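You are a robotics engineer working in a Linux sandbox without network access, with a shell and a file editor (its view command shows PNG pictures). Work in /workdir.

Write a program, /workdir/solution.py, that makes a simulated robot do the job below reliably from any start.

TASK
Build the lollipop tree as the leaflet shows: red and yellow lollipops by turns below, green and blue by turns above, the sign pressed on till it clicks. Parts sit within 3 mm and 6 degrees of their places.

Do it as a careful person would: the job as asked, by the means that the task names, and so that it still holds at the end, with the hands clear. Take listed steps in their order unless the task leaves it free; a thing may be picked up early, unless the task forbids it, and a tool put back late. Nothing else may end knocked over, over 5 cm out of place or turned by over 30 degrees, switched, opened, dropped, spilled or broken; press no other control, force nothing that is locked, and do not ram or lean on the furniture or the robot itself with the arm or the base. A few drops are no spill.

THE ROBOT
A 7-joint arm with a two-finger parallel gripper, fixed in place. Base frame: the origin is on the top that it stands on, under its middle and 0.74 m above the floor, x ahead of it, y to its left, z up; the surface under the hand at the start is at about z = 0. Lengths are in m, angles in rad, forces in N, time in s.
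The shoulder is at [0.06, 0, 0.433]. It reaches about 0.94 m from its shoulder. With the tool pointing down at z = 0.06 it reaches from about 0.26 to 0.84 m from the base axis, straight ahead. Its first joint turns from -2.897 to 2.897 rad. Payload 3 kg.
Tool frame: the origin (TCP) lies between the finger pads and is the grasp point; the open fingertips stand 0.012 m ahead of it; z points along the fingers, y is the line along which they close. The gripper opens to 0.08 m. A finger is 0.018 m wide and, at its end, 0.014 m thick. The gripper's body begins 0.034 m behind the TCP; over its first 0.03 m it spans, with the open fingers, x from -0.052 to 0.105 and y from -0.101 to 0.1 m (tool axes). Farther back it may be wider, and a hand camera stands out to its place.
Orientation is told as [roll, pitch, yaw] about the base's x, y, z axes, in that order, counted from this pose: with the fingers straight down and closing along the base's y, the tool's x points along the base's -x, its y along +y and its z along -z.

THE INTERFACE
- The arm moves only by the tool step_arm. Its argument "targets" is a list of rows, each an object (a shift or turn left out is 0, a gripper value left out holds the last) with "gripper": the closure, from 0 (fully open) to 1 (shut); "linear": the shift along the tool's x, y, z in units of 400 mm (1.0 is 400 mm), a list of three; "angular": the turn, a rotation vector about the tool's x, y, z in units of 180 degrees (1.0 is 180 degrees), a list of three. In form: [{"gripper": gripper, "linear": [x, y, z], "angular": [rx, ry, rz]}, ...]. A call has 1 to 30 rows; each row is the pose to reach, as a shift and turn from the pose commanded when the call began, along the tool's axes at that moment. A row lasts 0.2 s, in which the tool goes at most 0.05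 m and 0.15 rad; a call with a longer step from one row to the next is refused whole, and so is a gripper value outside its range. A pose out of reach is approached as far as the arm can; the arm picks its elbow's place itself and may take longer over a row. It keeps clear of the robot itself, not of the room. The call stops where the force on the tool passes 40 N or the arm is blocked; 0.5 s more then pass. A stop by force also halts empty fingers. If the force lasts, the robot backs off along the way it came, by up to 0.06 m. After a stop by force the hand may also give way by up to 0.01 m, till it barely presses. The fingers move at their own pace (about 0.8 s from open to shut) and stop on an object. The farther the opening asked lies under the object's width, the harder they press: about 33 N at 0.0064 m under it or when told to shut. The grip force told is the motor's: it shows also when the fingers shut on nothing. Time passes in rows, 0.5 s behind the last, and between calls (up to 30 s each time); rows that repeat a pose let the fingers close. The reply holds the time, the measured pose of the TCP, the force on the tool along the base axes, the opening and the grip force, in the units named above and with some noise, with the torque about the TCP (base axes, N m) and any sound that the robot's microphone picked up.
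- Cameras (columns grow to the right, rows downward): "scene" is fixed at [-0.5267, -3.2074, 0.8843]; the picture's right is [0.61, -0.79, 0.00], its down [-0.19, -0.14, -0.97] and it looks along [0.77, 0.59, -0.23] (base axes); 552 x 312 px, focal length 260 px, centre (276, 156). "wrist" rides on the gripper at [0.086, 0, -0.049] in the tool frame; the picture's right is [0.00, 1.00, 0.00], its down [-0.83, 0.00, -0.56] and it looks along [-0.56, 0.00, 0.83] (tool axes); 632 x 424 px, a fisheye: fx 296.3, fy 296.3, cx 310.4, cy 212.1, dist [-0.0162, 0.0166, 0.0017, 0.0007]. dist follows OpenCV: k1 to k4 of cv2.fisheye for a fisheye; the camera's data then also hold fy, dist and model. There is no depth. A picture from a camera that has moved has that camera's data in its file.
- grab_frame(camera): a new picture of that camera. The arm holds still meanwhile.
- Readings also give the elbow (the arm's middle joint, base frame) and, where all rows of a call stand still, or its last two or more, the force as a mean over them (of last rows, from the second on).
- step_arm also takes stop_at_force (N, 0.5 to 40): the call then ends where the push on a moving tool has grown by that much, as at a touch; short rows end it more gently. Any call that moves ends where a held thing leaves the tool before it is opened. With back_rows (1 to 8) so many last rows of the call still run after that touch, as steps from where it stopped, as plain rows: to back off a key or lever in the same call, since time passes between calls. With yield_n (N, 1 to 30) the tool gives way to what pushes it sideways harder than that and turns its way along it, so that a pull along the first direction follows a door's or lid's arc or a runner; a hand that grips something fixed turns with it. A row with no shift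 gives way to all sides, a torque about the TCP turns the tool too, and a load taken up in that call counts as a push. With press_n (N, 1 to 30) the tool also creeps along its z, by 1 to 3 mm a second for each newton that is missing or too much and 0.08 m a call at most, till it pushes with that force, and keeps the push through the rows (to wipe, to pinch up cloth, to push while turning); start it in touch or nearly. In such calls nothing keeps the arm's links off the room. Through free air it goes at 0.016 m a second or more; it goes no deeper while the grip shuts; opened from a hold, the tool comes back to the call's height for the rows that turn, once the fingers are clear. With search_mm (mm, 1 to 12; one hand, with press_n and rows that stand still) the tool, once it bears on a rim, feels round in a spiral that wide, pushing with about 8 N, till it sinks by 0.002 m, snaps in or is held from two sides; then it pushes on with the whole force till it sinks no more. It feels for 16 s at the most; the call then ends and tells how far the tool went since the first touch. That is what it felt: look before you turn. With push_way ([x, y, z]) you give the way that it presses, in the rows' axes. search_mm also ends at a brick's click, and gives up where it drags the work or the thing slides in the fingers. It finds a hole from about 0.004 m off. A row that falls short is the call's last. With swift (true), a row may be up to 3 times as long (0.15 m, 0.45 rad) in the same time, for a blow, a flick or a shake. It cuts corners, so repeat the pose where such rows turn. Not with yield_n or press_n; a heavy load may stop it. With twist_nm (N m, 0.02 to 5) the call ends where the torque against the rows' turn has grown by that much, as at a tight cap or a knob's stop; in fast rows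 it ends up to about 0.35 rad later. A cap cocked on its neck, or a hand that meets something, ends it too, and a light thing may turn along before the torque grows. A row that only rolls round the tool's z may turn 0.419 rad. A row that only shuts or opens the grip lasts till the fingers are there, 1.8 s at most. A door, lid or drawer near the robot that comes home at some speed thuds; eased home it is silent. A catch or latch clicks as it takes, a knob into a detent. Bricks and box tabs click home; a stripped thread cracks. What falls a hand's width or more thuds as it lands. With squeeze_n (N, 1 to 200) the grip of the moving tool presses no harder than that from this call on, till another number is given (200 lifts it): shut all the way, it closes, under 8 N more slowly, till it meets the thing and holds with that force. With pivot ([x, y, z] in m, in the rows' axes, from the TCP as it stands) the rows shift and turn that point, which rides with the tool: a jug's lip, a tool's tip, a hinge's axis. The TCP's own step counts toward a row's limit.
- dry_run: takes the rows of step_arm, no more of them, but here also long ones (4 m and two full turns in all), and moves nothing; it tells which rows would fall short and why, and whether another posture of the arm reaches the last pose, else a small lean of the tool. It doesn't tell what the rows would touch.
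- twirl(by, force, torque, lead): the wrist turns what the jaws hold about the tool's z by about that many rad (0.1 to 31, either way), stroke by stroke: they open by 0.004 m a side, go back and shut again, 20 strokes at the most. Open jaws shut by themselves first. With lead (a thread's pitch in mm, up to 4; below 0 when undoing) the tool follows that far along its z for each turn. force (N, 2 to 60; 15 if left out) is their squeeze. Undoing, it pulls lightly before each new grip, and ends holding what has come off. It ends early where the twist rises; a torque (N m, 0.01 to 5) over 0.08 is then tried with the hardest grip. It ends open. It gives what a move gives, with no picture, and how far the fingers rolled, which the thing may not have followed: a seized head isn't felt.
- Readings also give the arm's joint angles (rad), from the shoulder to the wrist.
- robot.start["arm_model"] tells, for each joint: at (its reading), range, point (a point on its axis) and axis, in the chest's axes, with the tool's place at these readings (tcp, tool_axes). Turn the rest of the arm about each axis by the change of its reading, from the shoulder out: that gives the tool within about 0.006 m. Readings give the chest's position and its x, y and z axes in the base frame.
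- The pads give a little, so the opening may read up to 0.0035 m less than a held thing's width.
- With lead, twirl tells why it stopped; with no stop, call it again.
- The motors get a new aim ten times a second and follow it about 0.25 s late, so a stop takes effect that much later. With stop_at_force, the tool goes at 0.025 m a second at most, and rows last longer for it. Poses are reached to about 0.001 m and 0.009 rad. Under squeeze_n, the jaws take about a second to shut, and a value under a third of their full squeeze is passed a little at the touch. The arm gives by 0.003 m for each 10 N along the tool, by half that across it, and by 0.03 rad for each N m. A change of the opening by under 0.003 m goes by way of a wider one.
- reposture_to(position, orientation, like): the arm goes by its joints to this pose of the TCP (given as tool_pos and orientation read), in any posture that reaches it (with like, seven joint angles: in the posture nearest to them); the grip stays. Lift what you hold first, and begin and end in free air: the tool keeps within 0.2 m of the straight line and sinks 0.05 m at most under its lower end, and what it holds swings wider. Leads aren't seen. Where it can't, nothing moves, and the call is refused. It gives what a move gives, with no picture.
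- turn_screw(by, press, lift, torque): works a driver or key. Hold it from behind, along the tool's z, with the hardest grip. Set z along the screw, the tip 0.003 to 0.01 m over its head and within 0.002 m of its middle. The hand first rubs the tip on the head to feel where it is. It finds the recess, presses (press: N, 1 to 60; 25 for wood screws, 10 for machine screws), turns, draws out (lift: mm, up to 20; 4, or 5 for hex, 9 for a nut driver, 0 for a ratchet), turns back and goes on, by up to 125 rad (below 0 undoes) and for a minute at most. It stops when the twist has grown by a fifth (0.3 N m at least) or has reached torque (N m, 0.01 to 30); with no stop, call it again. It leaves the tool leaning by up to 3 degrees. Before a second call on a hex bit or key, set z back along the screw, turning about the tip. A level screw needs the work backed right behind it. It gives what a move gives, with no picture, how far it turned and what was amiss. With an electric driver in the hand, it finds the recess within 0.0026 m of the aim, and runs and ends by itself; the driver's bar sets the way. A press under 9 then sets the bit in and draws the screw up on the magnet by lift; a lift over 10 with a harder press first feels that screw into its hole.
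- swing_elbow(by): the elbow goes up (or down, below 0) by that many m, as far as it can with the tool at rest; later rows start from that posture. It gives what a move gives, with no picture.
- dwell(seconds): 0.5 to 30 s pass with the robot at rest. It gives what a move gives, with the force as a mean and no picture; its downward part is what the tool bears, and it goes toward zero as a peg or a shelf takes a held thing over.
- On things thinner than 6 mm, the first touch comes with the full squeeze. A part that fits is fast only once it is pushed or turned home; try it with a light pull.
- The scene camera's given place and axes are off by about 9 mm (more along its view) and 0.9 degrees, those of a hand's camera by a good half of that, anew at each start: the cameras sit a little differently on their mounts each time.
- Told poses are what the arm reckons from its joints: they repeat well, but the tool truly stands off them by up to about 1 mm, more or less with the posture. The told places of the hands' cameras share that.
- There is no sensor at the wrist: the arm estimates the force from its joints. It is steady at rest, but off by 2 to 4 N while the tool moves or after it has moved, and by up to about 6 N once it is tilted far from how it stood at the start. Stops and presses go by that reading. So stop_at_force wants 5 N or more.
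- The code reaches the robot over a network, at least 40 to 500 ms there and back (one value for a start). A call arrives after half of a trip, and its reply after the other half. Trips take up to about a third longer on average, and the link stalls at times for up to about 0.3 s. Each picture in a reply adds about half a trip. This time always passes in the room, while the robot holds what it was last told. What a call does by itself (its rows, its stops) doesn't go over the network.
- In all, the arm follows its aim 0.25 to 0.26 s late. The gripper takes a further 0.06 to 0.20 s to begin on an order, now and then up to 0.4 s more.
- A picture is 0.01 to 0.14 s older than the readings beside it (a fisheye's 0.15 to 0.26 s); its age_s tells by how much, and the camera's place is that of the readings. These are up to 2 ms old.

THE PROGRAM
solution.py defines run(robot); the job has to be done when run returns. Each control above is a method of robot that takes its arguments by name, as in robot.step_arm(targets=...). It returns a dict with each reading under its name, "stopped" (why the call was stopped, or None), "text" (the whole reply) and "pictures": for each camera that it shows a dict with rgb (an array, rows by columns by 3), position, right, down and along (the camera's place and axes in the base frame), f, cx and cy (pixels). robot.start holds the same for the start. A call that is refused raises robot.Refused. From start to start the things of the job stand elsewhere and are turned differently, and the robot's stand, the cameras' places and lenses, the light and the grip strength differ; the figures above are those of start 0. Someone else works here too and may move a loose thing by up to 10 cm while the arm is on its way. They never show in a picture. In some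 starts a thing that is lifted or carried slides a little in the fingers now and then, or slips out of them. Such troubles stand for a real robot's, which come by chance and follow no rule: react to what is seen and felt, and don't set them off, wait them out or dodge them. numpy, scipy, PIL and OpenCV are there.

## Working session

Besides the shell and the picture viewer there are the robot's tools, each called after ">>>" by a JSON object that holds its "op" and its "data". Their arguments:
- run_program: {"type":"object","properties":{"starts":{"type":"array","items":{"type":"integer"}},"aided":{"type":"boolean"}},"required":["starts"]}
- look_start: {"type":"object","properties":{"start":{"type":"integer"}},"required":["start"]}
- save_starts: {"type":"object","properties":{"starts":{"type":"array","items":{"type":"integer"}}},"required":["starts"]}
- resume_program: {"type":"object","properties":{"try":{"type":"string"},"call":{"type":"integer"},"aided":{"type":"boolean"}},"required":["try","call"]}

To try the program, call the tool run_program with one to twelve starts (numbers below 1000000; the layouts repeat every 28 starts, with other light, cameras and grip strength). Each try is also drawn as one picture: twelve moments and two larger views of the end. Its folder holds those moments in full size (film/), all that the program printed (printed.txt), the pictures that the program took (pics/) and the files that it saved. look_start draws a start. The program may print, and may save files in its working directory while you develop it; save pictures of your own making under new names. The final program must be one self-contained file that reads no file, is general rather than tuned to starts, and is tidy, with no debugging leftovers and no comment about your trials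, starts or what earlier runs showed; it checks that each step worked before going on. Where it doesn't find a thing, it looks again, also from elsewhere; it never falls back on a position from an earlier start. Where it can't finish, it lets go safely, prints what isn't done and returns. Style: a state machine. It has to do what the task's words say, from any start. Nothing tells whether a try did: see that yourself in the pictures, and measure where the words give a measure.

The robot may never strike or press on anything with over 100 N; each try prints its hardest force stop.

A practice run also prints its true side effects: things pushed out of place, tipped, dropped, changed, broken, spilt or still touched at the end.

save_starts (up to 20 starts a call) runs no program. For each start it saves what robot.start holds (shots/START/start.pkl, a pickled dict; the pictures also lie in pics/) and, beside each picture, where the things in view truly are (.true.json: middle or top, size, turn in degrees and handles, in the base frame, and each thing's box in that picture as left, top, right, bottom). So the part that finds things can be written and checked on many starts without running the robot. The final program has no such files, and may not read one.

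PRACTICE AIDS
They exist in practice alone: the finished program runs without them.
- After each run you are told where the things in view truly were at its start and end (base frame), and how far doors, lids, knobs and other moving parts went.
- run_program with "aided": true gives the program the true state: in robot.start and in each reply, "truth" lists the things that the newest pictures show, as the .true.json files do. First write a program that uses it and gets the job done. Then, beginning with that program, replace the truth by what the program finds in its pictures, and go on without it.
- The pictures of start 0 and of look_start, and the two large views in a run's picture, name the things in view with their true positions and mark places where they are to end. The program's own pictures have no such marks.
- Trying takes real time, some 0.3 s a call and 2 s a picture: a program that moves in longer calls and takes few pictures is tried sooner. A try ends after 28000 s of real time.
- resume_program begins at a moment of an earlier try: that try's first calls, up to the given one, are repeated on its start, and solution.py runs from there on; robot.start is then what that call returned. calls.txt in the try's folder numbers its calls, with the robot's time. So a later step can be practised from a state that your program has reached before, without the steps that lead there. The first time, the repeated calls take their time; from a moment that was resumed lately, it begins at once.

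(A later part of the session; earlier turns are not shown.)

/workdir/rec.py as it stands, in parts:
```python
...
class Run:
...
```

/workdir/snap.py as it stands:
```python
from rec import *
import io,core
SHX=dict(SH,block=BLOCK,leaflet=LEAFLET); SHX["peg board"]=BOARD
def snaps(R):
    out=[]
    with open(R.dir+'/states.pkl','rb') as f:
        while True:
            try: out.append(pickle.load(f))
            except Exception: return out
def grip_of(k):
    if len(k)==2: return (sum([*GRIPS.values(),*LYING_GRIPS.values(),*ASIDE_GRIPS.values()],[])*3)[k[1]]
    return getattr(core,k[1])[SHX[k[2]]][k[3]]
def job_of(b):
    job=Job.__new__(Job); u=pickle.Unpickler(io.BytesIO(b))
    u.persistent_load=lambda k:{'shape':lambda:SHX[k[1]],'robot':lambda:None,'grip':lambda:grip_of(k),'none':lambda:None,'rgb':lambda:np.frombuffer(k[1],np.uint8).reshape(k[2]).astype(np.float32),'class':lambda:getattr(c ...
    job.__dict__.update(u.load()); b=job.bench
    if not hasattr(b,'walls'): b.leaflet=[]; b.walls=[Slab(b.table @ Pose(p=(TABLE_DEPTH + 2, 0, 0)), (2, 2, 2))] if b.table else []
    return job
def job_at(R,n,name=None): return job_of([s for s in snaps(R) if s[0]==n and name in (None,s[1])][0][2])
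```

```bash
cd /workdir; cat src/55_plan.py src/50_arm.py src/27_hand.py
```

```text
# ---------------------------------------------------------------- room to move

SHOULDER = np.array([0.06, 0.0, 0.433])
FINGER_ROOM, BODY_ROOM, TRAVEL_ROOM = 0.006, 0.02, 0.03
LEAST_ROOM = 0.25
ARM_BEADS = ((0, 0), (0, 0.078), (0.2, 0.03), (0.2, 0.07), (0.4, 0.04), (0.6, 0), (1, 0))
LINK_RADII = np.array([0.06] * 9 + [0.125])
FOREARM_TWISTS = (0.0, 1.9, -1.9)


def box_beads(low, high, radius):
    """Spheres that fill a box."""
    steps = [np.linspace(a + radius, b - radius, int((b - a) / radius)) for a, b in zip(low, high)]
    centres = np.stack(np.meshgrid(*steps), -1).reshape(-1, 3)
    return np.column_stack([centres, np.full(len(centres), radius)])


ROBOT_BEADS = np.vstack([box_beads((0.08, -0.13, 0.055), (0.145, 0.22, 0.1), 0.015),
                         box_beads((-0.1, -0.14, 0.03), (0.11, 0.23, 0.11), 0.03),
                         [[0.06, 0, z, 0.092] for z in np.arange(0.12, 0.46, 0.03)]])


class Obstacles:
    """What the arm has to keep clear of: beads (x, y, z, radius) and slabs."""

    def __init__(self, beads, slabs):
        self.beads, self.halves = beads, np.array([slab.half for slab in slabs]).reshape(-1, 3)
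        self.axes = np.array([slab.pose.R for slab in slabs]).reshape(-1, 3, 3)
        self.middles = np.array([slab.pose.p for slab in slabs]).reshape(-1, 3)

    def in_slabs(self, points):
        """The points (... x 3) in the frame of each slab (... x slabs x 3)."""
        return np.einsum('sij,...si->...sj', self.axes, points[..., None, :] - self.middles)

    def from_points(self, points, within=0.2):
        """How far each point is from the nearest obstacle, as far as that is within the limit."""
        beads = self.beads[self.beads[:, 2] + self.beads[:, 3] > np.min(points[..., 2], initial=1) - within]
        gaps = (norm(points[..., None, :] - beads[:, :3]) - beads[:, 3],
                norm(np.maximum(np.abs(self.in_slabs(points)) - self.halves, 0)))
        return np.min(np.concatenate(gaps, -1), -1, initial=within)

    def from_boxes(self, pose, boxes, within):
        """Like from_points, for boxes in this pose; the table counts too. A box is at least as far
        from a slab as it is along any of their axes or of the directions across these."""
        local, radii = pose.inverse()(self.beads[:, :3]), self.beads[:, 3:]
        close = np.all(np.maximum(boxes[:, 0].min(0) - local, local - boxes[:, 1].max(0)) - radii < within, 1)
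        own = pose.R.T @ self.axes
        across = unit(np.cross(own[:, :, None], np.eye(3)).reshape(-1, 9, 3) + 1e-9)
        ways = np.concatenate([own, np.broadcast_to(np.eye(3), own.shape), across], 1)
        apart = (np.abs(ways @ self.in_slabs(pose(boxes.mean(1))).transpose(1, 2, 0))
                 - np.abs(ways) @ self.halves[..., None]
                 - np.abs(ways @ own.transpose(0, 2, 1)) @ (boxes[:, 1] - boxes[:, 0]).T / 2)
        return np.vstack([box_gaps(boxes, local[close]) - radii[close], apart.max(1), lowest(pose, boxes)]).min(0)


def box_room(poses, boxes, comfort, obstacles, pads=0.0):
    """For each pose, the free space round the boxes, less its pad, as a share of what is comfortable."""
    return np.array([np.min((obstacles.from_boxes(pose, boxes, pad + np.max(comfort)) - pad) / comfort, initial=1)
                     for pose, pad in zip(poses, np.broadcast_to(pads, len(poses)))])


def hand_room(poses, gap, obstacles, pads=0.0):
    fingers = finger_boxes(gap)
    comfort = np.repeat([FINGER_ROOM, BODY_ROOM], [len(fingers), len(BODY_BOXES)])
    return box_room(poses, np.concatenate([fingers, BODY_BOXES]), comfort, obstacles, pads)


def link_room(kinematics, postures, obstacles):
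    """Like hand_room, for the wrist, the forearm and the elbow."""
    R, _, points, axes = kinematics.forward(postures)
    flange, elbow, wrist, bulge = points[:, 6], points[:, 3], points[:, 5], axes[:, 5]
    centres = np.stack([flange - depth * R[:, :, 2] for depth in (0.03, 0.09, 0.14)]
                       + [wrist + share * (elbow - wrist) + side * bulge for share, side in ARM_BEADS], 1)
    return (np.minimum(obstacles.from_points(centres), centres[..., 2]) - LINK_RADII).min(1) / BODY_ROOM


def outwards(point):
    return (point - SHOULDER) * FLAT


def lifted(kinematics, posture, height):
    """A posture near this one with the tool at least that high, drawn to where the arm is at ease."""
    pose = kinematics.poses(posture)[0]
    rise, out = height - pose.p[2], outwards(pose.p)
    if rise < 0.01:
        return posture
    drawn = np.clip(np.clip(norm(out), 0.35, 0.72) - norm(out), -rise / 2, rise / 2)
    return kinematics.inverse([pose.shifted(rise * UP + drawn * unit(out))], [posture], firmness=0.04, rounds=10)[0][0]


def room_at(poses, gap, load, obstacles, pads):
    """Like hand_room, for the hand with its load if it has one."""
    rooms = hand_room(poses, gap, obstacles, pads)
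    if not load:
        return rooms
    return np.minimum(rooms, box_room([pose @ load.pose for pose in poses], load.shape.box, BODY_ROOM, obstacles, pads))


def travel_room(kinematics, stations, gap, load, obstacles):
    """The least room on a way that runs evenly through these postures. Away from its ends it has to
    keep wider of things."""
    postures = np.vstack([np.linspace(a, b, int(np.abs(b - a).max() / 0.04) + 2) for a, b in zip(stations, stations[1:])])
    poses = kinematics.poses(postures)
    gone = np.append(0, np.cumsum([norm(b.p - a.p) for a, b in zip(poses, poses[1:])]))
    pads = np.clip(0.2 * (np.minimum(gone, gone[-1] - gone) - 0.03), 0, TRAVEL_ROOM)
    rooms = np.minimum(room_at(poses, gap, load, obstacles, pads), link_room(kinematics, postures, obstacles) - pads / BODY_ROOM)
    return rooms.min() + 1 - min(rooms[0], rooms[-1])


def travel_ways(kinematics, start, goal, least_height):
    """Ever higher ways from one posture to another: first direct ones, then by way of an upraised arm."""
    heights = np.arange(least_height, 0.5, 0.06)
    for upraised in (False, True):
        for height in heights:
            ends = [lifted(kinematics, posture, height) for posture in (start, goal)]
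            middle = sum(pose.p for pose in kinematics.poses(ends))
            between = [np.array([bearing(middle), -0.1, 0, 1.9, 0, 1.0, (start[6] + goal[6]) / 2])] * upraised
            yield [start, ends[0], *between, ends[1], goal]


def travel_plan(kinematics, start, goal, least_height, gap, load, obstacles):
    """Postures that lead from start to goal, no higher than they have to; None if there is no room."""
    best, most = None, -0.7
    for plan in travel_ways(kinematics, start, goal, least_height):
        room = travel_room(kinematics, plan, gap, load, obstacles)
        if room > most + 0.15:
            best, most = plan, room
        if most > 0.7:
            break
    return best


# ---------------------------------------------------------------- routes

class Route:
    """A round for the tool: from hover by way of near to a contact, then by way of off back to hover."""

    def __init__(self, hover, near, contact, off, choice, cost):
        self.hover, self.near, self.contact, self.off = hover, near, contact, off
        self.choice, self.cost, self.posture = choice, cost, None

    def resembles(self, other):
        distance, angle = self.contact.gap_to(other.contact)
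        return distance < 0.02 and angle < 0.45

    def poses(self):
        corners = [self.hover, self.near, self.contact, self.off, self.hover]
        return [a.towards(b, share) for a, b in zip(corners, corners[1:])
                for share in np.linspace(0, 1, int(a.gap_to(b)[0] / 0.015) + 2)[1:]]


def tightness(room):
    return 2 * (1 - room) ** 2


def trace(kinematics, routes, twist, obstacles):
    """The routes that the arm can follow with its forearm twisted so: their indices, the strain on
    the way and the posture at the hover."""
    legs = [(route.contact, route.off, route.near, route.near.towards(route.hover, 0.5), route.hover)
            for route in routes]
    alive, strain = np.arange(len(routes)), np.zeros(len(routes))
    postures = kinematics.natural([route.contact for route in routes], twist)
    for stage in range(5):
        if not len(alive):
            break
        solved, reached = kinematics.inverse([legs[k][stage] for k in alive], postures)
        reached &= (link_room(kinematics, solved, obstacles) > LEAST_ROOM)
        reached &= (stage == 0) | (np.abs(solved - postures).max(1) < 1.2)
        alive, postures, strain = alive[reached], solved[reached], np.maximum(strain, kinematics.strain(solved))[reached]
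    return zip(alive, strain, postures)


def best_route(kinematics, routes, gap, obstacles):
    """The cheapest of the routes that the arm can follow with room to spare, or None."""
    rooms = hand_room([route.contact for route in routes], gap, obstacles)
    routes, rooms = [route for route, room in zip(routes, rooms) if room > LEAST_ROOM], rooms[rooms > LEAST_ROOM]
    best, least = None, np.inf
    for twist in FOREARM_TWISTS:
        if least < 1 or not routes:
            break
        traced = [(routes[k].cost + strain, k, posture) for k, strain, posture in trace(kinematics, routes, twist, obstacles)]
        for cost, k, posture in sorted(traced, key=lambda entry: entry[0] + tightness(rooms[entry[1]])):
            if cost + tightness(rooms[k]) > least - 0.05:
                break
            room = hand_room(routes[k].poses(), gap, obstacles).min()
            if room > LEAST_ROOM and cost + tightness(room) < least:
                best, least = routes[k], cost + tightness(room)
                best.posture = posture
    if best:
        best.cost = least
    return best
# ---------------------------------------------------------------- the arm

ROW_TURN = 0.12
MOST_ROWS = 30
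LONGEST_HOP = np.array([1.1, 0.9, 1.1, 1.1, 1.5, 1.5, 2.6])


class Arm:
    """Moves the tool, works the gripper and takes pictures. Its load is the part that it holds,
    in the tool's frame."""

    def __init__(self, robot):
        self.robot, self.kinematics = robot, Kinematics(robot.start)
        self.offset, self.heard, self.load, self.seats = np.zeros(3), '', None, []
        self.note(robot.start)
        self.rig = Rig(self.told.inverse() @ told_pose(robot.start['pictures']['wrist']))

    def note(self, reply):
        self.told = Pose(Rotation.from_euler('xyz', reply['orientation']).as_matrix() @ TOOL_DOWN, reply['tool_pos'])
        self.posture, self.gap = np.array(reply['joint angles']), reply['finger_gap']
        self.stopped = reply['stopped']
        self.heard += f" {reply.get('heard') or ''}".rstrip()

    @property
    def pose(self):
        """The tool's pose, in the frame in which the camera measures."""
        return self.told.shifted(self.offset)

    def call(self, control, **arguments):
        try:
            self.note(control(**arguments))
        except self.robot.Refused as refusal:
            self.stopped = str(refusal)
        return not self.stopped

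    def near(self, pose):
        distance, angle = self.pose.gap_to(pose)
        return distance < 0.004 and angle < 0.04

    def move(self, *poses, step=0.04, rest=0, **options):
        """Goes along straight lines through the poses; tells whether the last was reached."""
        path = [self.pose]
        for pose in poses:
            start, (distance, angle) = path[-1], path[-1].gap_to(pose)
            count = max(1, int(np.ceil(max(distance / step, angle / ROW_TURN))))
            path += [start.towards(pose, k / count) for k in range(1, count + 1)]
        path = path[1:] + path[-1:] * rest
        for first in range(0, len(path), MOST_ROWS):
            chunk, back = path[first:first + MOST_ROWS], self.pose.inverse()
            rows = [{'linear': (move.p / 0.4).tolist(), 'angular': (turn_of(move.R) / np.pi).tolist()}
                    for move in (back @ pose for pose in chunk)]
            if not (self.call(self.robot.step_arm, targets=rows, **options) and self.near(chunk[-1])):
                return False
        return True

    def hop(self, start, end, splits=3):
        """Goes by the joints from one posture to another. A hop that is refused is taken in halves."""
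        pose = self.kinematics.poses(end)[0]
        orientation = Rotation.from_matrix(pose.R @ TOOL_DOWN.T).as_euler('xyz')
        try:
            self.note(self.robot.reposture_to(position=pose.p.tolist(), orientation=orientation.tolist(),
                                              like=end.tolist()))
        except self.robot.Refused:
            middle = (start + end) / 2
            return splits > 0 and self.hop(start, middle, splits - 1) and self.hop(middle, end, splits - 1)
        return not self.stopped

    def travel(self, postures):
        """Goes through the postures, in hops so short that they are taken as planned. From an obstacle it
        goes back by a hop."""
        for first, last in zip(postures, postures[1:]):
            stations = np.linspace(first, last, int(np.ceil(np.max((np.abs(last - first) - 0.005) / LONGEST_HOP))) + 1)
            for start, end in zip(stations, stations[1:]):
                if not self.hop(start, end):
                    if self.stopped and 'held thing' not in self.stopped:
                        self.hop(self.posture, start)
                    return False
        return True

    def set_gap(self, gap):
        """Opens or shuts the fingers; tells whether they got there."""
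        self.call(self.robot.step_arm, targets=[{'gripper': float(np.clip(1 - gap / FULL_GAP, 0, 1))}])
        return abs(self.gap - gap) < 0.003

    def heard_click(self):
        """Whether a catch has been heard to take, and not to give way since."""
        return max(self.heard.rfind('snap'), self.heard.rfind('click')) > self.heard.rfind('pop')

    def look(self, learn_seat=False):
        view = View(self.robot.grab_frame(camera='wrist')['pictures']['wrist'], self.rig, self.gap, self.load)
        if learn_seat:
            self.seats.append(self.told.inverse() @ view.told)
            self.rig.seat = Pose(Rotation.from_matrix([seat.R for seat in self.seats]).mean().as_matrix(),
                                 np.mean([seat.p for seat in self.seats], 0))
        self.offset = np.clip(view.tool.p - self.told.p, -0.0015, 0.0015)
        return view
# ---------------------------------------------------------------- the hand

PALM = 0.034
FULL_GAP = 0.08
BODY_BOXES = np.array([[[-0.025, -0.103, -0.11], [0.025, 0.103, -PALM]],
                       [[-0.054, -0.026, -0.11], [-0.025, 0.026, -0.042]],
                       [[0.025, -0.026, -0.12], [0.112, 0.026, -0.046]]])
PALM_BOX = np.array([[[-0.03, -0.101, -0.1], [0.023, 0.101, -PALM]]])


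def finger_boxes(gap):
    """Boxes (low corner, high corner) round the two fingers, in the tool frame."""
    one = np.array([[[-0.009, 0.0, -0.008], [0.009, 0.0145, 0.012]],
                    [[-0.010, 0.003, -0.016], [0.010, 0.021, -0.008]],
                    [[-0.011, 0.006, -PALM], [0.011, 0.0265, -0.016]]]) + [0, gap / 2, 0]
    return np.concatenate([one, np.sort(one * [1, -1, 1], 1)])


def lowest(pose, boxes):
    """The height of each box's lowest corner."""
    return pose.p[2] + (boxes * pose.R[2]).min(1).sum(1)


def box_gaps(boxes, points):
    """Distances of points (... x 3) from each box; below zero inside."""
    over = np.maximum(boxes[:, 0] - points[..., None, :], points[..., None, :] - boxes[:, 1])
    return norm(np.maximum(over, 0)) + np.minimum(over.max(-1), 0)


def boxes_between(boxes, eye, points, pad):
    """Which points are hidden from the eye by one of the boxes."""
    way, eye = (points - eye)[..., None, :] + 1e-12, eye[..., None, :]
    ends = (boxes[:, 0] - pad - eye) / way, (boxes[:, 1] + pad - eye) / way
    enter, leave = np.minimum(*ends).max(-1), np.maximum(*ends).min(-1)
    return ((enter < leave) & (enter < 1) & (leave > 0)).any(-1)
```

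```bash
cd /workdir; sed -n '/^def free_spots/,/^$/p' src/40_find.py; grep -n "^def \|^class " src/40_find.py src/45_tree.py src/25_shapes.py src/26_kit.py; cat src/45_tree.py; cat t_ly3.py; cat harness.py | head -80
```

```text
def free_spots(chart, obstacles):
    """Places on the table with nothing near them, well apart, the most open ones first."""
    bare = cv2.filter2D(chart.share('table', 0.0), -1, disc_kernel(0, 0.11))
    bare = (bare * (chart.depth > 0.12) * (chart.depth < TABLE_DEPTH - 0.2) * (np.abs(chart.side) < 0.4))[::8, ::8]
    places, bare = chart.grid[::8, ::8][bare > 0.7], bare[bare > 0.7]
    room = obstacles.from_points(places[:, None] + along_axis(0.015, 0.18, 4)).min(1)
    merit = np.minimum(room, 0.13) + 0.3 * bare - 0.3 * np.maximum(np.abs(norm(places) - 0.55) - 0.08, 0)
    spots = []
    for place in places[np.argsort(-merit)]:
        spots += [place] * all(norm(place - spot) > 0.06 for spot in spots)
    return spots[:8]
src/40_find.py:10:def disc_kernel(inner, outer):
src/40_find.py:17:def paint_share(paint, points, views, sightings=None):
src/40_find.py:25:class Chart:
src/40_find.py:57:def standing_places(shape, chart, base=0.0):
src/40_find.py:71:def fallen_places(shape, chart):
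src/40_find.py:78:def streak_share(paint, points, ways, radius, views):
src/40_find.py:89:def fallen_poses(shape, middle, tilts, views):
src/40_find.py:103:def fallen_part(shape, place, views, others):
src/40_find.py:116:def holder_under(shape, parts):
src/40_find.py:129:def table_gains(views, foot):
src/40_find.py:136:def leaflet_poses(chart):
src/40_find.py:152:def carton_beads(chart, foot):
src/40_find.py:160:def table_frame(chart, foot):
src/40_find.py:173:def free_spots(chart, obstacles):
src/45_tree.py:7:class Tree:
src/25_shapes.py:7:def linear(rgb):
src/25_shapes.py:11:def tint(light):
src/25_shapes.py:16:class Paint:
src/25_shapes.py:48:def spokes(axis, count):
src/25_shapes.py:55:def count_round(radius, spacing):
src/25_shapes.py:59:class Drum:
src/25_shapes.py:114:class Ball:
src/25_shapes.py:142:class Slab:
src/25_shapes.py:167:class Hole:
src/25_shapes.py:181:class Shape:
src/26_kit.py:16:def ring(radius, z, count=12):
src/26_kit.py:20:def along_axis(low, high, count=8):
src/26_kit.py:24:def tier_shape(name, radius, socket_radius, count):
src/26_kit.py:39:def lollipop_shape(paint):
src/26_kit.py:49:def holder_shape(name, half, places, peg=0.0):
src/26_kit.py:56:def sheet_points(across, up):
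src/26_kit.py:80:class Part:
# ---------------------------------------------------------------- the tree

SEATS = {LARGE_TIER: 0.040, SPACER: 0.074, SMALL_TIER: 0.118, SIGN: 0.169}
TIER_PAINTS = {LARGE_TIER: ('red', 'yellow'), SMALL_TIER: ('green', 'blue')}


class Tree:
    """The foot, the parts on its pole from the bottom up, and the paint in each filled socket.
    A socket is a tier's shape and an index."""

    def __init__(self, foot):
        self.stack, self.filled = [foot], {}

    def part(self, shape):
        return next(part for part in self.stack if part.shape is shape)

    @property
    def guide(self):
        """The uppermost wide part, by which the pole is located."""
        return [part for part in self.stack if part.shape not in (SPACER, SIGN)][-1]

    def unstacked(self):
        return list(SEATS)[len(self.stack) - 1:]

    def seat(self, shape, yaw=0.0):
        return upright(self.guide.pose.p * FLAT + SEATS.get(shape, 0.0) * UP, yaw)

    def lollipop_seat(self, tier, index, level=False):
        pose = self.part(tier).pose
        pose = upright(pose.p * FLAT + SEATS[tier] * UP, pose.yaw) if level else pose
        return pose @ tier.mouths[index] @ Pose(p=(0, 0, STICK_REACH - SOCKET_DEPTH))

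    def lollipop(self, socket, paint):
        return Part(LOLLIPOPS[paint], self.lollipop_seat(*socket))

    def parts(self, but=None):
        lollipops = [self.lollipop(*entry) for entry in self.filled.items()]
        return [part for part in self.stack if part is not but] + lollipops

    def bearing_from_sign(self, socket):
        return bearing(self.lollipop_seat(*socket, level=True).axis) - self.part(SIGN).pose.yaw

    def paint_for(self, socket):
        """By turns, and as the leaflet shows from above: reds and greens in line with the sign."""
        tier, index = socket
        first, second = TIER_PAINTS[tier]
        for (other_tier, other), paint in self.filled.items():
            if other_tier is tier:
                return first if (paint == first) == ((index - other) % 2 == 0) else second
        return first if abs(wrap(self.bearing_from_sign(socket), 2 * tier.period)) < tier.period / 2 else second

    def twist(self, socket):
        """How far the socket's tier, which turns freely, has to be turned to stand as in the leaflet."""
        tier = socket[0]
        due = TIER_PAINTS[tier].index(self.paint_for(socket)) * tier.period
        return wrap(due - self.bearing_from_sign(socket), 2 * tier.period)

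    def wanted(self):
        """What may go on next, in the leaflet's order: shapes, each with its socket if it has one.
        Sockets on the robot's side, which leave the arm the least choice, come first."""
        for shape in self.unstacked():
            return [(shape, None)]
        for tier in TIER_PAINTS:
            sockets = [(tier, index) for index in range(len(tier.mouths)) if (tier, index) not in self.filled]
            if sockets:
                sockets.sort(key=lambda socket: norm(self.lollipop_seat(*socket).p))
                return [(LOLLIPOPS[self.paint_for(socket)], socket) for socket in sockets]
        return []

    def lacking(self):
        """How many parts of each shape are not on the tree yet."""
        counts = {shape: 1 for shape in self.unstacked()}
        for tier, paints in TIER_PAINTS.items():
            for paint in paints:
                counts[LOLLIPOPS[paint]] = len(tier.mouths) // 2 - list(self.filled.values()).count(paint)
        return {shape: count for shape, count in counts.items() if count > 0}

    def measure(self, shape, yaw, views, others):
        """The part of this shape as the views show it at its seat, and its likeness."""
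        spread = ON_POLE if shape in TIER_PAINTS else LEVEL
        found, score = best_fit(shape, [self.seat(shape, yaw)], views, others, spread)
        if score < 0.8 and shape.period:
            spun = best_fit(shape, [self.seat(shape, yaw + spin) for spin in shape.spins()], views, others, spread)
            return spun if spun[1] > score + 0.1 else (found, score)
        return found, score

    def shift_to(self, part, pose):
        """Gives one of its parts a new pose and takes the rest along."""
        shift = (pose.p - part.pose.p) * FLAT
        for other in self.stack:
            other.pose = other.pose.shifted(shift)
        part.pose = pose

    def track(self, part, views):
        """Measures one of its parts anew. Tells whether it is as expected, or None if it is hidden."""
        others = self.parts(but=part)
        if len(paint_samples(part, views, others)) < 2 or support(part, views, others)[1] < 40:
            return None
        found, score = self.measure(part.shape, part.pose.yaw, views, others)
        if score < 0.5:
            return False
        self.shift_to(part, found.pose)
        heads = [other for other in self.parts() if other.shape.paint in TIER_PAINTS.get(part.shape, ())]
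        samples = [sample for head in heads for sample in paint_samples(head, views, self.stack)]
        return len(samples) < 12 or bool(np.mean(samples) > 0.3)

    def take_on(self, shape, yaw, views):
        """Adds the shape to the stack if the views show it at its seat, and tells so."""
        found, score = self.measure(shape, yaw, views, self.stack[1:])
        if score < 0.5 or norm(found.pose.p - self.seat(shape).p) > 0.005:
            return False
        self.stack.append(Part(shape, self.seat(shape, found.pose.yaw)))
        return True

    def fill(self, socket, paint, views):
        """Notes the lollipop in the socket if the views show it there, and tells so."""
        if painted(self.lollipop(socket, paint), views, self.stack) > 0.45:
            self.filled[socket] = paint
        return self.filled.get(socket) == paint

    def locate(self, chart, clicked):
        """Finds the tree on the chart and reads anew what is on it; tells whether it was found."""
        views = chart.views
        for shape in self.unstacked()[:1]:
            if shape is not SIGN or clicked:
                self.take_on(shape, 0.0, views)
        guide = self.guide
        places = [guide.pose.p, *standing_places(guide.shape, chart, SEATS.get(guide.shape, 0.0))]
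        poses = [upright(place, guide.pose.yaw + spin) for place in places for spin in guide.shape.spins()]
        found, score = best_fit(guide.shape, poses, views)
        if score < 0.4:
            return False
        self.shift_to(guide, found.pose)
        self.filled = {}
        for part in self.stack[:0:-1]:
            if part.shape.period:
                others = self.parts(but=part)
                part.pose = self.seat(part.shape, self.measure(part.shape, part.pose.yaw, views, others)[0].pose.yaw)
            for paint in TIER_PAINTS.get(part.shape, ()):
                for index in range(len(part.shape.mouths)):
                    self.fill((part.shape, index), paint, views)
        return True
from t_plan import *
ims=[]
for s in map(int,sys.argv[1:]):
    b,q=sim(s,False,4); T=b.tree; sh=LOLLIPOPS['red']; g=LYING_GRIPS[sh][0]; K=b.kinematics
    for i in range(8): T.filled[(LARGE_TIER,i)]='red'
    b.loose=[p for p in b.loose if p.shape.paint in('green','blue')]; O=b.obstacles()
    im=np.full((520,700,3),255,np.uint8); px=lambda p:(int(350-p[1]*500),int(500-p[0]*500))
    for x in O.beads: cv2.circle(im,px(x),max(1,int(x[3]*500)),(120,120,120),1)
    for R_,m,h in zip(O.axes[1:],O.middles[1:],O.halves[1:]): cv2.polylines(im,[cv2.convexHull(np.array([px(m+R_@(h*c)) for c in itertools.product((-1,1),repeat=3)]))],True,(0,100,200),1)
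    for d in (0,TABLE_DEPTH): cv2.line(im,px(b.table([d,-1,0])),px(b.table([d,1,0])),(0,0,0),1)
    for k,sp in enumerate(b.spots):
        r=''
        for d in np.arange(-6,6)*np.pi/6:
            h=bearing(outwards(sp))+d
            p=Part(sh,upright(sp+.016*UP,h-np.pi/2)@Pose(turn([1.407,0,0])),True)
            Rs=pick_routes(p,g,(.9,0.0)); rooms=hand_room([x.contact for x in Rs],g.opening,O); ok=[x for x,m in zip(Rs,rooms) if m>LEAST_ROOM]
            c='H' if not ok else 'k' if not any(K.inverse([x.contact for x in ok],K.natural([x.contact for x in ok],tw))[1].any() for tw in FOREARM_TWISTS) else 't' if not any(list(trace(K,ok,tw,O)) for tw in FOREARM_TWISTS) else 'p' if not b.best(Rs,g.opening,O) else '.'
            r+=c; cv2.line(im,px(sp),px(p.pose([0,0,-.04])),(0,200,0) if c=='.' else (0,0,255),1)
        print(s,k,r,len(Rs),np.round(rooms,1))
    ims.append(im)
show.grid(ims,2)


# ================= DEV HARNESS
import pickle as _pk, time as _tm, sys as _sys, traceback as _tb
class _Rec:
    def __init__(s, robot):
        s._r, s.start, s.Refused, s.n, s.clock = robot, robot.start, robot.Refused, 0, 0
        s.f = open('rec.pkl', 'wb'); _pk.dump(('start', {}, robot.start), s.f)
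    def __getattr__(s, name):
        def f(**kw):
            s.n += 1
            try: r = getattr(s._r, name)(**kw)
            except s.Refused as e:
                _pk.dump((name, kw, str(e)), s.f); _log('   REFUSED', name, e); raise
            _pk.dump((name, kw, r), s.f); s.f.flush()
            if r.get('stopped') or r.get('heard'): _log('   call', s.n, name, 'stopped:', (r.get('stopped') or '')[:60], 'heard:', r.get('heard'), r.get('contact_force'))
            s.clock = r.get('clock', getattr(s, 'clock', 0))
            return r
        return f
_LOG = None
def _log(*a):
    print(*a, file=_LOG or _sys.stdout, flush=True)
def _f(p): return np.round(np.array(p) * 1000, 1).tolist()
_print = print
def _instrument(rec):
    g = globals()
    def wrap_state(name):
        fn = getattr(Job, name)
        def w(self, *a, **k):
            t = _tm.time(); n = rec.n
            _log(f'[{n}] t={getattr(rec, "clock", 0):.0f} {name}', self.part.shape.name if self.part else '')
            _SNAP[n] = (name, _dumps(self)); _pk.dump((n, name, _SNAP[n][1]), _SF); _SF.flush()
            try: r = fn(self, *a, **k)
            except Setback as e: _log('   SETBACK', e, '|', (self.arm.stopped or '')[:70]); raise
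            if name in ('choose', 'carry') and r.__name__ in ('approach', 'align'): _log('   route', self.part.shape.name, _f(self.part.pose.p), _fmt(self.socket), _fmt(self.route.choice), round(self.route.cost, 2), np.round(self.route.posture, 2), f'{_tm.time() - t:.1f}s')
            if name == 'take_stock': b = self.bench; _log('   loose', [(p.shape.name[:6] + '!' * p.astray, _f(p.pose.p)) for p in b.loose], 'foot', _f(b.tree.stack[0].pose.p), 'err', _f(self.arm.rig.error), 'stack', [round(np.degrees(p.pose.yaw)) for p in b.tree.stack], 'filled', len(b.tree.filled), 'leaflet', len(b.leaflet), 'spots', len(b.spots), f'{_tm.time() - t:.1f}s')
            return r
        w.__name__ = name; setattr(Job, name, w)
    for name in _STATES: 
        if hasattr(Job, name): wrap_state(name)
    bf = g['best_fit']
    def best_fit(shape, poses, views, *a, **k):
        p, s = bf(shape, poses, views, *a, **k)
        if len(views) <= 3:
            d = poses[0].inverse() @ p.pose; held = views[0].told is views[0].rig.seat
            _log(f'   fit@{rec.n} {"held " * held}{shape.name} x{len(poses)} score {s:.2f} shift', _f(p.pose.p - poses[0].p), 'turn', np.round(np.degrees(turn_of(d.R)), 1).tolist())
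        if True:
            _FITS.append((rec.n, shape.name + '*' * (views[0].told is views[0].rig.seat), p.pose.R, p.pose.p, poses[0].R, poses[0].p, s, views[0].rig.error, views[0].rig.gains, views[0].rig.seat.R, views[0].rig.seat.p))
        return p, s
    g['best_fit'] = best_fit
    def after(owner, name, show):
        fn = getattr(owner, name) if owner else g[name]
        def w(*a, **k):
            r = fn(*a, **k); _log('   ' + name, show(r, *a)); return r
        setattr(owner, name, w) if owner else g.__setitem__(name, w)
    after(None, 'has_moved', lambda r, *a: r)
    after(None, 'gauged', lambda r, load, *a: r and _f(r.pose(r.shape.box[0, 0] * UP) - load.pose(r.shape.box[0, 0] * UP)))
    after(None, 'along_streak', lambda r, *a: round(float(r[1]), 2))
    after(Job, 'push', lambda r, *a: round(r * 1000, 1))
    after(Tree, 'twist', lambda r, *a: round(np.degrees(r), 1))
    after(Bench, 'travel', lambda r, *a: r and [round(float(p.p[2]), 2) for p in a[0].kinematics.poses(np.array(r))])
    sp = g['support']
    def support(part, *a, **k):
        r = sp(part, *a, **k)
        if part.shape is POLE_END: _log('   pole', r)
        return r
    g['support'] = support
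def _fmt(c):
    if isinstance(c, tuple): return '(' + ' '.join(_fmt(x) for x in c) + ')'
    return c if isinstance(c, str) else c.name if isinstance(c, Shape) else '' if c is None or isinstance(c, Grip) else str(round(float(c), 2))
_FITS = []; _SNAP = {}; _SF = None
import io as _io
_SH = {s.name: s for s in [FOOT, LARGE_TIER, SMALL_TIER, SPACER, SIGN, BLOCK, BOARD, LEAFLET, *LOLLIPOPS.values()]}
_GR = {g: ('grip', t, s.name, i) for t in list(globals()) if t.endswith('GRIPS') for s, gs in globals()[t].items() for i, g in enumerate(gs)}
def _dumps(job):
    f = _io.BytesIO(); p = _pk.Pickler(f)
    def pid(o):
        if isinstance(o, Shape): return ('shape', o.name)
        if isinstance(o, Grip): return _GR[o]
        if isinstance(o, _Rec): return ('robot',)
```

```bash
cd /workdir; ls runs | tail -12; grep -h "travel \[" runs/02[4-6]_*/log.txt | awk -F, '{print NF}' | sort | uniq -c; grep -c "travel None" runs/02[4-6]_*/log.txt; sed -n 78,103p src/26_kit.py; sed -n 24,48p src/26_kit.py; sed -n 1,15p src/26_kit.py; cat t_plan.py; cat t_ly.py
```

```text
024_start33
024_start35
025_start31
025_start38
025_start42
025_start55
026_start14
026_start20
026_start27
026_start3
026_start5
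026_start9
   2018 4
      8 5
runs/024_start30/log.txt:0
runs/024_start32/log.txt:0
runs/024_start33/log.txt:0
runs/024_start35/log.txt:0
runs/025_start31/log.txt:0
runs/025_start38/log.txt:0
runs/025_start42/log.txt:0
runs/025_start55/log.txt:0
runs/026_start14/log.txt:0
runs/026_start20/log.txt:0
runs/026_start27/log.txt:0
runs/026_start3/log.txt:0
runs/026_start5/log.txt:75
runs/026_start9/log.txt:0


class Part:
    """A shape in a pose. It is astray if it no longer stands as it was laid out."""

    def __init__(self, shape, pose, astray=False):
        self.shape, self.pose, self.astray = shape, pose, astray

    def middle(self):
        return self.pose(self.shape.core.mean(0))

    def bottom(self):
        return min(solid.bottom(self.pose) for solid in self.shape.solids)

    def stands(self):
        return self.pose.axis[2] > 0.75

    def beads(self):
        return np.column_stack([self.pose(self.shape.beads[:, :3]), self.shape.beads[:, 3]])

    def slabs(self):
        return [Slab(self.pose @ solid.pose, solid.half) for solid in self.shape.solids if isinstance(solid, Slab)]

    def hides(self, points, eye):
        back = self.pose.inverse()
        return self.shape.crossed(back(points), unit(back(eye) - back(points)), 0.0015)
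def tier_shape(name, radius, socket_radius, count):
    solids = [Drum(0.0046 * UP, 0.0052 * UP, radius, WHITER), Drum(0 * UP, 0.004 * UP, 0.013, None),
              Drum(0.005 * UP, 0.034 * UP, 0.0138, WHITER)]
    holes, mouths = [Hole(0.034 * UP, UP, 0.0051)], []
    for k in range(count):
        spoke = upright((0, 0, 0), 2 * np.pi * k / count)
        mouth = spoke @ Pose(turn([0, SOCKET_LEAN, 0]), (socket_radius, 0, 0.0278))
        solids.append(Drum(mouth([0, 0, -0.023]), mouth.p, 0.0063, WHITER))
        holes.append(Hole(mouth([0, 0, -0.0016]), mouth.axis, 0.0027))
        mouths.append(mouth)
    shape = Shape(name, 'white', solids, holes, ring(0.62 * radius, 0.005), radius, period=2 * np.pi / count)
    shape.mouths = mouths
    return shape


def lollipop_shape(paint):
    solids = [Ball(HEAD_GIRTH, PAINTS[paint].contrast), Drum(-0.019 * UP, -0.011 * UP, 0.0105, None),
              Drum(-0.031 * UP, -0.019 * UP, 0.006, None), Drum(-STICK_REACH * UP, -0.03 * UP, STICK_RADIUS, PALER)]
    core = np.vstack([ring(0.008, 0.002), ring(0.004, -0.006, 4)])
    marks = [(paint, along_axis(-0.029, -0.021, 4), 0.011), ('pale', along_axis(-0.08, -0.035), 0.0055)]
    shape = Shape(paint + ' lollipop', paint, solids, core=core, size=0.014, marks=marks, rest=(0.016, 1.407))
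    shape.head = Shape(paint + ' head', paint, solids[:2], core=core)
    return shape


# ---------------------------------------------------------------- the kit

POLE_TOP = 0.185
SOCKET_LEAN = np.radians(20)
SOCKET_DEPTH = 0.022
HEAD_GIRTH = np.array([16.0, 16.0, 15.9, 16.2, 16.9, 16.4, 16.1, 16.2, 16.2]) / 1000
STICK_RADIUS = 0.0023
STICK_REACH = 0.084
SIGN_MIDDLE = 0.050
BOARD_TOP = 0.012
TEAL = PAINTS['teal'].contrast
TEAL_TINT = TEAL * [0, 0, 0, 2, 2, 2, 0]
PALER = PAINTS['white'].contrast * [0.4, 0.4, 0.4, 2, 2, 2, 0] + 0.5 * ANY_CONTRAST


from rec import *
import types,time,os
def fmt(c):
    if isinstance(c, tuple): return '(' + ' '.join(fmt(x) for x in c) + ')'
    return c.name[0] if isinstance(c, Shape) else '' if c is None or isinstance(c,Grip) else str(round(float(c), 2))
def load(s):
    w=pickle.load(open(f'worlds/{s}.pk','rb')); b=Bench(Kinematics(w['start']))
    b.tree=Tree(Part(FOOT,w['foot'])); b.loose=[Part(SH[n],p) for n,p in w['loose']]; b.note_holders(BLOCK,LOLLIPOPS.values()); b.note_holders(BOARD,(SPACER,SIGN)); b.leaflet,b.carton,b.spots,b.walls,b.table=[Part(LEAFLET,p) for p in w['leaflet']],w['carton'],w['spots'],w['walls'],w['table']
    return b,np.array(w['start']['joint angles'])
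def trav(b,q,goal,gap,ld):
    P=b.travel(q,goal,gap,ld)
    if not P: return '[NONE]'
    r=travel_room(b.kinematics,P,gap,ld,b.obstacles())
    return (f'[{r:.1f}]' if r<0.85 else '')+('^' if len(P)>4 else '')
def sim(s,verbose,upto=99):
    b,q=load(s); out=[]; t0=time.time(); n=0
    while b.tree.wanted() and n<upto:
        n+=1; t=time.time(); plan=next(filter(None,b.plans()),None)
        if not plan:
            sh=b.tree.wanted()[0][0]; out.append('FAIL '+sh.name)
            if sh not in SEATS: out.append(str([(p.shape.paint,p.pose.p[:2].round(2)) for p in b.loose])+str([(fmt(k),p.paint) for p,k in b.tree.wanted()])); break
            b.loose=[p for p in b.loose if p.shape is not sh]; b.tree.stack.append(Part(sh,b.tree.seat(sh,b.tree.guide.pose.yaw))); continue
        p,r,socket=plan; g,yaw,lean=r.choice; ld=Part(p.shape,g.tool(yaw-g.askew(yaw),lean).inverse())
        t1=trav(b,q,r.posture,g.opening,None); b.loose.remove(p)
        if socket is ASIDE:
            h=b.way_down(ld,g); out.append(f'ASIDE:{p.shape.paint}{r.cost:.1f}<{lean[0]},{lean[1]}>/{h and round(h.cost,1)}')
            if not h: break
            p.pose=h.contact@ld.pose; p.astray=True; b.loose.append(p); b.spots=np.array([x for x in b.spots if norm(x-p.middle()*FLAT)>0.09]); q=h.posture
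            if n>24: break
            continue
        h=b.way_home(ld,g,socket)
        if h is None: out.append('NOHOME '+p.shape.name); break
        t2=trav(b,r.posture,h.posture,g.width,ld); q=h.posture
        if verbose: print(p.shape.name[:6],p.pose.p[:2],fmt(r.choice),round(r.cost,2),r.posture,'|',fmt(socket),fmt(h.choice),round(h.cost,2),round(time.time()-t,1),t1,t2)
        out.append(f'{t1}{r.cost:.1f}/{t2}{h.cost:.1f}'+(f'<{lean[0]},{lean[1]}>' if any(lean) else '')+('T' if abs(r.posture[4])>1.2 else ''))
        if p.shape in SEATS: b.tree.stack.append(Part(p.shape,b.tree.seat(p.shape,b.tree.guide.pose.yaw+h.choice)))
        else: b.tree.filled[socket]=p.shape.paint
    if upto==99: print(s,f'{time.time()-t0:.0f}s',*out,flush=True)
    return b,q
if __name__=='__main__':
    for s in ([int(a) for a in sys.argv[1:] if a!='-q'] or sorted(int(f[:-3]) for f in os.listdir('worlds'))): sim(s,len(sys.argv)==2)
from t_plan import *
for s in map(int,sys.argv[1:]):
    b,q=sim(s,False,4); T=b.tree; out=[]; t=time.time(); allL=b.loose
    for tier in TIER_PAINTS:
        S=[(tier,i) for i in range(len(tier.mouths))]; S.sort(key=lambda k:norm(T.lollipop_seat(*k).p)); row=[]
        P={k:T.paint_for(k) for k in S}
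        b.loose=[p for p in allL if p.shape.paint in('green','blue')] if tier is LARGE_TIER else []
        base=dict(T.filled)
        for k in S:
            T.filled={**base,**{o:P[o] for o in S if o!=k}}; sh=LOLLIPOPS[P[k]]; g=LYING_GRIPS[sh][0]
            r=''
            for p in (.5,.6,.7,.8,.9,1.0,1.2):
                h=b.way_home(Part(sh,g.tool(0.0,(p,0.0)).inverse()),g,k)
                r+='-' if not h else str(min(9,int(h.cost)))
            row.append(r)
        T.filled={**base,**P}; out.append(' '.join(row))
    print(s,*out,sep=' | ',flush=True)
```

```bash
cd /workdir; for a in "026s3 925 945" "026s5 320 340" "024s33 395 412"; do echo == $a; python3 t_rep.py $a | cut -c1-220; done; sed -n 80,140p harness.py; cat exp_drop.py
```

```text
== 026s3 925 945
[925] stock 6 [] TRUE ['lollipop[390, -327, 10]t81']
[925] yellow lollipop [251.8, -50.8, 89.0] (large tier 1.0) ( 2.62 (0.6 0.0)) 1.17
[935] grasp SETBACK The yellow lollipop was not lifted. | stopped in row 1: the held thing left the tool; the commanded po
== 026s5 320 340
[321] stock 11 ['yel[547, -222, 16]t80'] TRUE ['lollipop[578, -235, 10]t81']
[321] yellow lollipop [546.7, -221.6, 15.5] aside ( 1.05 (-1.85 -0.7)) 2.13
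[333] lay_down
== 024s33 395 412
[405] grasp SETBACK The yellow lollipop was not lifted. |
        if isinstance(o, _Rec): return ('robot',)
        if isinstance(o, View) and o is not job.load_view: return ('none',)
        if job.load_view is not None and (o is job.load_view.light): return ('none',)
        if job.load_view is not None and (o is job.load_view.rgb): return ('rgb', o.astype(np.uint8).tobytes(), o.shape)
        if isinstance(o, type) and o.__name__ in globals() and globals()[o.__name__] is o: return ('class', o.__name__)
        if o is job: return ('job',)
    p.persistent_id = pid; p.dump(job.__dict__); return f.getvalue()
def _loads(b, rec):
    job = Job.__new__(Job); u = _pk.Unpickler(_io.BytesIO(b))
    u.persistent_load = lambda k: {'shape': lambda: _SH[k[1]], 'robot': lambda: rec, 'grip': lambda: globals()[k[1]][_SH[k[2]]][k[3]] if len(k) > 2 else None, 'none': lambda: None, 'rgb': lambda: np.frombuffer(k[1], np.uint8).reshape(k[2]).astype(np.float32), 'class': lambda: globals()[k[1]], 'job': lambda: job}[k[0]]()
    job.__dict__.update(u.load()); b = job.bench
    if not hasattr(b, 'walls'): b.leaflet = []; b.walls = [Slab(b.table @ Pose(p=(TABLE_DEPTH + 2, 0, 0)), (2, 2, 2))]
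    return job
def _snaps(run):
    out = []
    with open(f'/workdir/runs/{run}/states.pkl', 'rb') as f:
        while True:
            try: out.append(_pk.load(f))
            except Exception: return out
def _resume(rec, run, n, name=None):
    n, name, b = [s for s in _snaps(run) if s[0] == n and name in (None, s[1])][0]
    job = _loads(b, rec); rec.n = n
    _pk.dump(('resumed', {}, (run, n)), rec.f)
    if 'experiment' in globals(): return experiment(job)
    job.run(getattr(job, name))
_STATES = 'seek_foot survey search take_stock choose approach roll grasp replan gauge carry lay_down align thread press_on plant release check recover finish'.split()
_run = run
def run(robot):
    global _LOG, _SF
    _SF = open('states.pkl', 'wb')
    _LOG = open('log.txt', 'w')
    rec = _Rec(robot); _instrument(rec); t = _tm.time()
    try: _resume(rec, *_RESUME) if '_RESUME' in globals() else _run(rec)
    except Exception: _log(_tb.format_exc()); print(_tb.format_exc()[-600:])
    _pk.dump(_FITS, open('fits.pkl', 'wb'))
    print('calls', rec.n, 'clock', rec.clock, 'real', round(_tm.time() - t))


# ================= FAULT INJECTION
import random as _rnd
_P_STACK, _P_LOLLY = 0.25, 0.6
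_g0, _mv0, _hop0 = Job.grasp, Arm.move, Arm.hop
_S = {'n': -1}
def _grasp(self):
    first = not self.part.astray and self.socket is not ASIDE
    p = _P_STACK if self.part.shape in SEATS else _P_LOLLY
    _S['n'] = _rnd.choice([0, 1, 1, 1, 2, 2, 2, 3, 3, 4, 5]) if first and _rnd.random() < p else -1
    return _g0(self)
def _due(arm):
    if not arm.load or arm.gap < 0.002: return False
    _S['n'] -= 1
    return _S['n'] == -1
def _drop(arm, poses):
    back = arm.pose.inverse(); g = float(1 - (arm.gap + 0.012) / FULL_GAP)
    _log('   DROP', arm.load.shape.name, _f(arm.pose.p), len(poses))
    rows = [{'linear': (m.p / 0.4).tolist(), 'angular': (turn_of(m.R) / np.pi).tolist()} for m in (back @ p for p in poses)] or [{}]
    rows[min(1, len(rows) - 1)]['gripper'] = g
    if not arm.call(arm.robot.step_arm, targets=rows + rows[-1:] * 2) and 'held' not in arm.stopped: arm.call(arm.robot.step_arm, targets=[{'gripper': g}])
    arm.call(arm.robot.step_arm, targets=[{'gripper': 1.0}])
    arm.stopped = 'the held thing left the tool'
    return False
def _move(arm, *poses, **k):
    if k.get('step', 1) < 0.005 or not poses or not _due(arm): return _mv0(arm, *poses, **k)
    _mv0(arm, arm.pose.towards(poses[0], _rnd.uniform(0.3, 1)))
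    return _drop(arm, [])
def _hop(arm, start, end, splits=3):
    if splits < 3 or not _due(arm): return _hop0(arm, start, end, splits)
    f = _rnd.uniform(0.1, 0.8)
    _hop0(arm, start, start + f * (end - start), 2)
    P = arm.kinematics.poses(np.linspace(start + f * (end - start), end, 60)); out = [P[0]]
    for a, b in zip(P, P[1:]):
        d, an = out[-1].gap_to(b)
        if d > 0.044 or an > 0.13: out.append(a)
    return _drop(arm, [p.shifted(arm.pose.p - P[0].p) for p in out[1:5]])
Job.grasp, Arm.move, Arm.hop = _grasp, _move, _hop
```

```bash
cd /workdir; awk '/^\[92[5-9]\]|^\[93[0-9]\]/{p=1} /^\[94[0-9]\]/{p=0} p' runs/026_start3/log.txt | cut -c1-200 | head -30; echo; awk '/^\[32[1-9]\]|^\[33[0-9]\]/{p=1} /^\[34[0-9]\]/{p=0} p' runs/026_start5/log.txt | cut -c1-200 | head -40; echo;  awk '/^\[39[0-9]\]|^\[40[0-9]\]/{p=1} /^\[41[0-9]\]/{p=0} p' runs/024_start33/log.txt | cut -c1-200 | head -30
python3 - <<'E'
from rec import *
for r,lo,hi in (('026s3',934,939),('026s5',329,340),('024s33',404,410)):
    R=Run(r)
    for n in range(lo,hi):
        c=R.calls[n] if hasattr(R,'calls') else None
        name,kw,rep=c[:3]
        if isinstance(rep,dict): print(r,n,name,np.round(rep['tool_pos'],4),rep['finger_gap'],rep['grip_force'],rep['contact_force'],(rep['stopped'] or '')[:50],rep.get('heard'))
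E
```

```text
[925] t=1681 take_stock yellow lollipop
   loose [('blue l', [631.5, -421.9, 89.0]), ('yellow', [251.8, -50.8, 89.0]), ('blue l', [203.6, -64.8, 89.0]), ('red lo', [189.0, -19.2, 89.0]), ('green ', [237.3, -3.7, 89.0]), ('green ', [563.9, -
[925] t=1681 choose yellow lollipop
   route yellow lollipop [251.8, -50.8, 89.0] (large tier 1.0) ( 2.62 (0.6 0.0)) 1.17 [-0.32 -0.07 -0.    2.83  0.13  0.97 -3.05] 22.6s
[925] t=1681 approach yellow lollipop
   travel [0.33, 0.33, 0.33, 0.21]
   fit@931 yellow head x1 score 0.96 shift [0.0, -1.0, 0.1] turn [-0.0, -0.0, -0.0]
   fit@933 yellow head x1 score 0.88 shift [0.1, -0.2, 0.1] turn [-0.0, -0.0, -0.2]
   fit@935 yellow head x1 score 0.85 shift [0.1, -0.1, 0.1] turn [-0.0, 0.0, -0.1]
   fit@935 yellow head x1 score 0.85 shift [0.1, -0.1, 0.1] turn [-0.0, 0.0, -0.1]
[935] t=1730 grasp yellow lollipop
   call 938 step_arm stopped: stopped in row 1: the held thing left the tool; the commande heard: None [1.1, 1.1, 0.8]
   SETBACK The yellow lollipop was not lifted. | stopped in row 1: the held thing left the tool; the commanded pose is 
[938] t=1735 recover yellow lollipop
[938] t=1735 survey yellow lollipop

[321] t=580 take_stock yellow lollipop
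   fit@321 red head x1 score 0.00 shift [0.0, 0.0, 0.0] turn [0.0, 0.0, 0.0]
   fit@321 red head x1 score 0.00 shift [0.0, 0.0, 0.0] turn [0.0, 0.0, 0.0]
   loose [('yellow', [318.6, -176.4, 89.0]), ('yellow', [329.2, -110.0, 89.0]), ('blue l', [679.2, -386.3, 89.0]), ('blue l', [290.2, -137.3, 89.0]), ('red lo', [261.1, -99.1, 89.0]), ('red lo', [652.
[321] t=580 choose yellow lollipop
   route yellow lollipop [546.7, -221.6, 15.5] aside ( 1.05 (-1.85 -0.7)) 2.13 [-0.72  0.72  0.11  1.8   0.52  1.24  0.15] 1.8s
[321] t=580 approach yellow lollipop
   travel [0.33, 0.33, 0.33, 0.15]
   fit@326 yellow lollipop x1 score 0.95 shift [-0.2, -0.2, 2.4] turn [-0.3, -0.5, 0.0]
   fit@328 yellow lollipop x1 score 0.98 shift [0.1, -0.1, -0.8] turn [0.3, 0.1, -0.0]
   fit@330 yellow lollipop x1 score 0.95 shift [-0.2, -0.1, -0.0] turn [0.3, 0.1, -0.0]
[330] t=623 grasp yellow lollipop
[333] t=629 lay_down yellow lollipop
   travel [0.15, 0.33, 0.33, 0.15]
   call 338 step_arm stopped: stopped in row 6: the force on the tool changed by as much a heard: None [-1.0, 1.7, 0.6]

[391] t=613 release red lollipop
[393] t=616 check red lollipop
   fit@394 large tier x1 score 0.85 shift [0.4, -0.5, -0.4] turn [0.6, -0.7, -0.0]
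[394] t=616 choose red lollipop
   route yellow lollipop [329.0, -110.4, 89.0] (large tier 6.0) ( 6.11 (-0.38 0.0)) 0.57 [-0.36 -0.09  0.    2.81 -0.1   0.8  -0.11] 8.0s
[394] t=616 approach yellow lollipop
   travel [0.19, 0.33, 0.33, 0.21]
   fit@401 yellow head x1 score 0.93 shift [1.3, 0.2, 0.0] turn [-0.0, 0.0, -0.0]
   fit@403 yellow head x1 score 0.87 shift [-0.0, 0.1, 0.1] turn [-0.0, 0.0, -0.0]
   fit@405 yellow head x1 score 0.76 shift [-0.1, 0.1, 0.3] turn [-0.0, 0.0, -0.3]
   fit@405 yellow head x1 score 0.76 shift [-0.1, 0.1, 0.3] turn [-0.0, 0.0, -0.3]
[405] t=641 grasp yellow lollipop
   call 407 step_arm stopped: stopped in row 4: the held thing left the tool; the commande heard: None [-1.1, -0.4, 1.0]
   SETBACK The yellow lollipop was not lifted. | 
[408] t=646 recover yellow lollipop
[408] t=646 survey yellow lollipop
026s3 934 step_arm [ 0.25 -0.05  0.09] 0.0406 0.0 [1.0, 1.0, 1.6]  NoneTraceback (most recent call last):
  File "<stdin>", line 7, in <module>
KeyError: 'tool_pos'
```

```bash
cd /workdir; python3 - <<'E'
from rec import *
for r,lo,hi in (('026s3',934,940),('026s5',329,340),('024s33',404,410)):
    R=Run(r)
    for n in range(lo,hi):
        name,kw,rep=R.calls[n][:3]
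        if isinstance(rep,dict) and 'tool_pos' in rep: print(r,n,name,(np.array(rep['tool_pos'])*1000).round(1),rep['finger_gap'],rep['grip_force'],rep['contact_force'],(rep['stopped'] or '')[:50],rep.get('heard'))
E
python3 rec.py 026s3 2 1 - 935 940; cp tmp/m1.png tmp/m2.png; python3 rec.py 024s33 2 1 - 405 411
```

```text
026s3 934 step_arm [250.5 -51.5  88.7] 0.0406 0.0 [1.0, 1.0, 1.6]  None
026s3 936 step_arm [250.6 -51.6  88.1] 0.0304 28.8 [-0.1, -0.4, 1.4]  None
026s3 937 step_arm [249.9 -51.6 122.2] 0.0 18.3 [-0.2, 0.2, 0.4]  None
026s3 938 step_arm [250.7 -51.7 122.1] 0.0 18.6 [1.1, 1.1, 0.8] stopped in row 1: the held thing left the tool; th None
026s3 939 step_arm [249.8 -51.7 121.9] 0.0798 0.1 [0.7, 0.1, 1.6]  None
026s5 329 step_arm [ 548.  -230.9   26.2] 0.0429 0.1 [-0.3, -0.8, -0.3]  None
026s5 331 step_arm [ 548.1 -231.1   26.5] 0.0301 37.7 [-0.2, -0.7, 1.0]  None
026s5 332 step_arm [ 547.6 -230.9   61.2] 0.0275 37.0 [0.3, 0.3, -2.1]  None
026s5 333 step_arm [ 547.8 -230.8  149.6] 0.0275 37.5 [1.0, -0.1, -1.0]  None
026s5 334 reposture_to [ 547.9 -231.6  330.3] 0.0275 36.3 [0.3, 0.1, -1.9]  None
026s5 335 reposture_to [416.6  20.3 330. ] 0.0275 37.0 [-0.4, -0.1, -0.1]  None
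026s5 336 reposture_to [416.8  20.1 154.6] 0.0275 37.0 [-0.2, 0.0, -0.7]  None
026s5 337 step_arm [416.9  20.   39.4] 0.0275 37.0 [-2.2, 0.8, -0.3]  None
026s5 338 step_arm [417.6  20.2  32.6] 0.0275 36.5 [-1.0, 1.7, 0.6] stopped in row 6: the force on the tool changed by None
026s5 339 step_arm [416.4  19.9  32.8] 0.0426 0.0 [-0.7, 1.7, 0.0]  None
024s33 404 step_arm [ 332.3 -110.    93.6] 0.0413 0.1 [-0.5, -0.5, 1.9]  None
024s33 406 step_arm [ 332.5 -110.    93.6] 0.0301 29.0 [-1.3, -0.8, 1.5]  None
024s33 407 step_arm [ 332.  -109.9  127.9] 0.0 15.8 [-1.1, -0.4, 1.0] stopped in row 4: the held thing left the tool; th None
024s33 408 step_arm [ 332.4 -109.8  212.7] 0.0 15.8 [-1.9, 0.5, 1.1]  None
024s33 409 step_arm [ 332.4 -109.7  212.7] 0.08 0.0 [-1.6, 0.6, 1.2]  None
```

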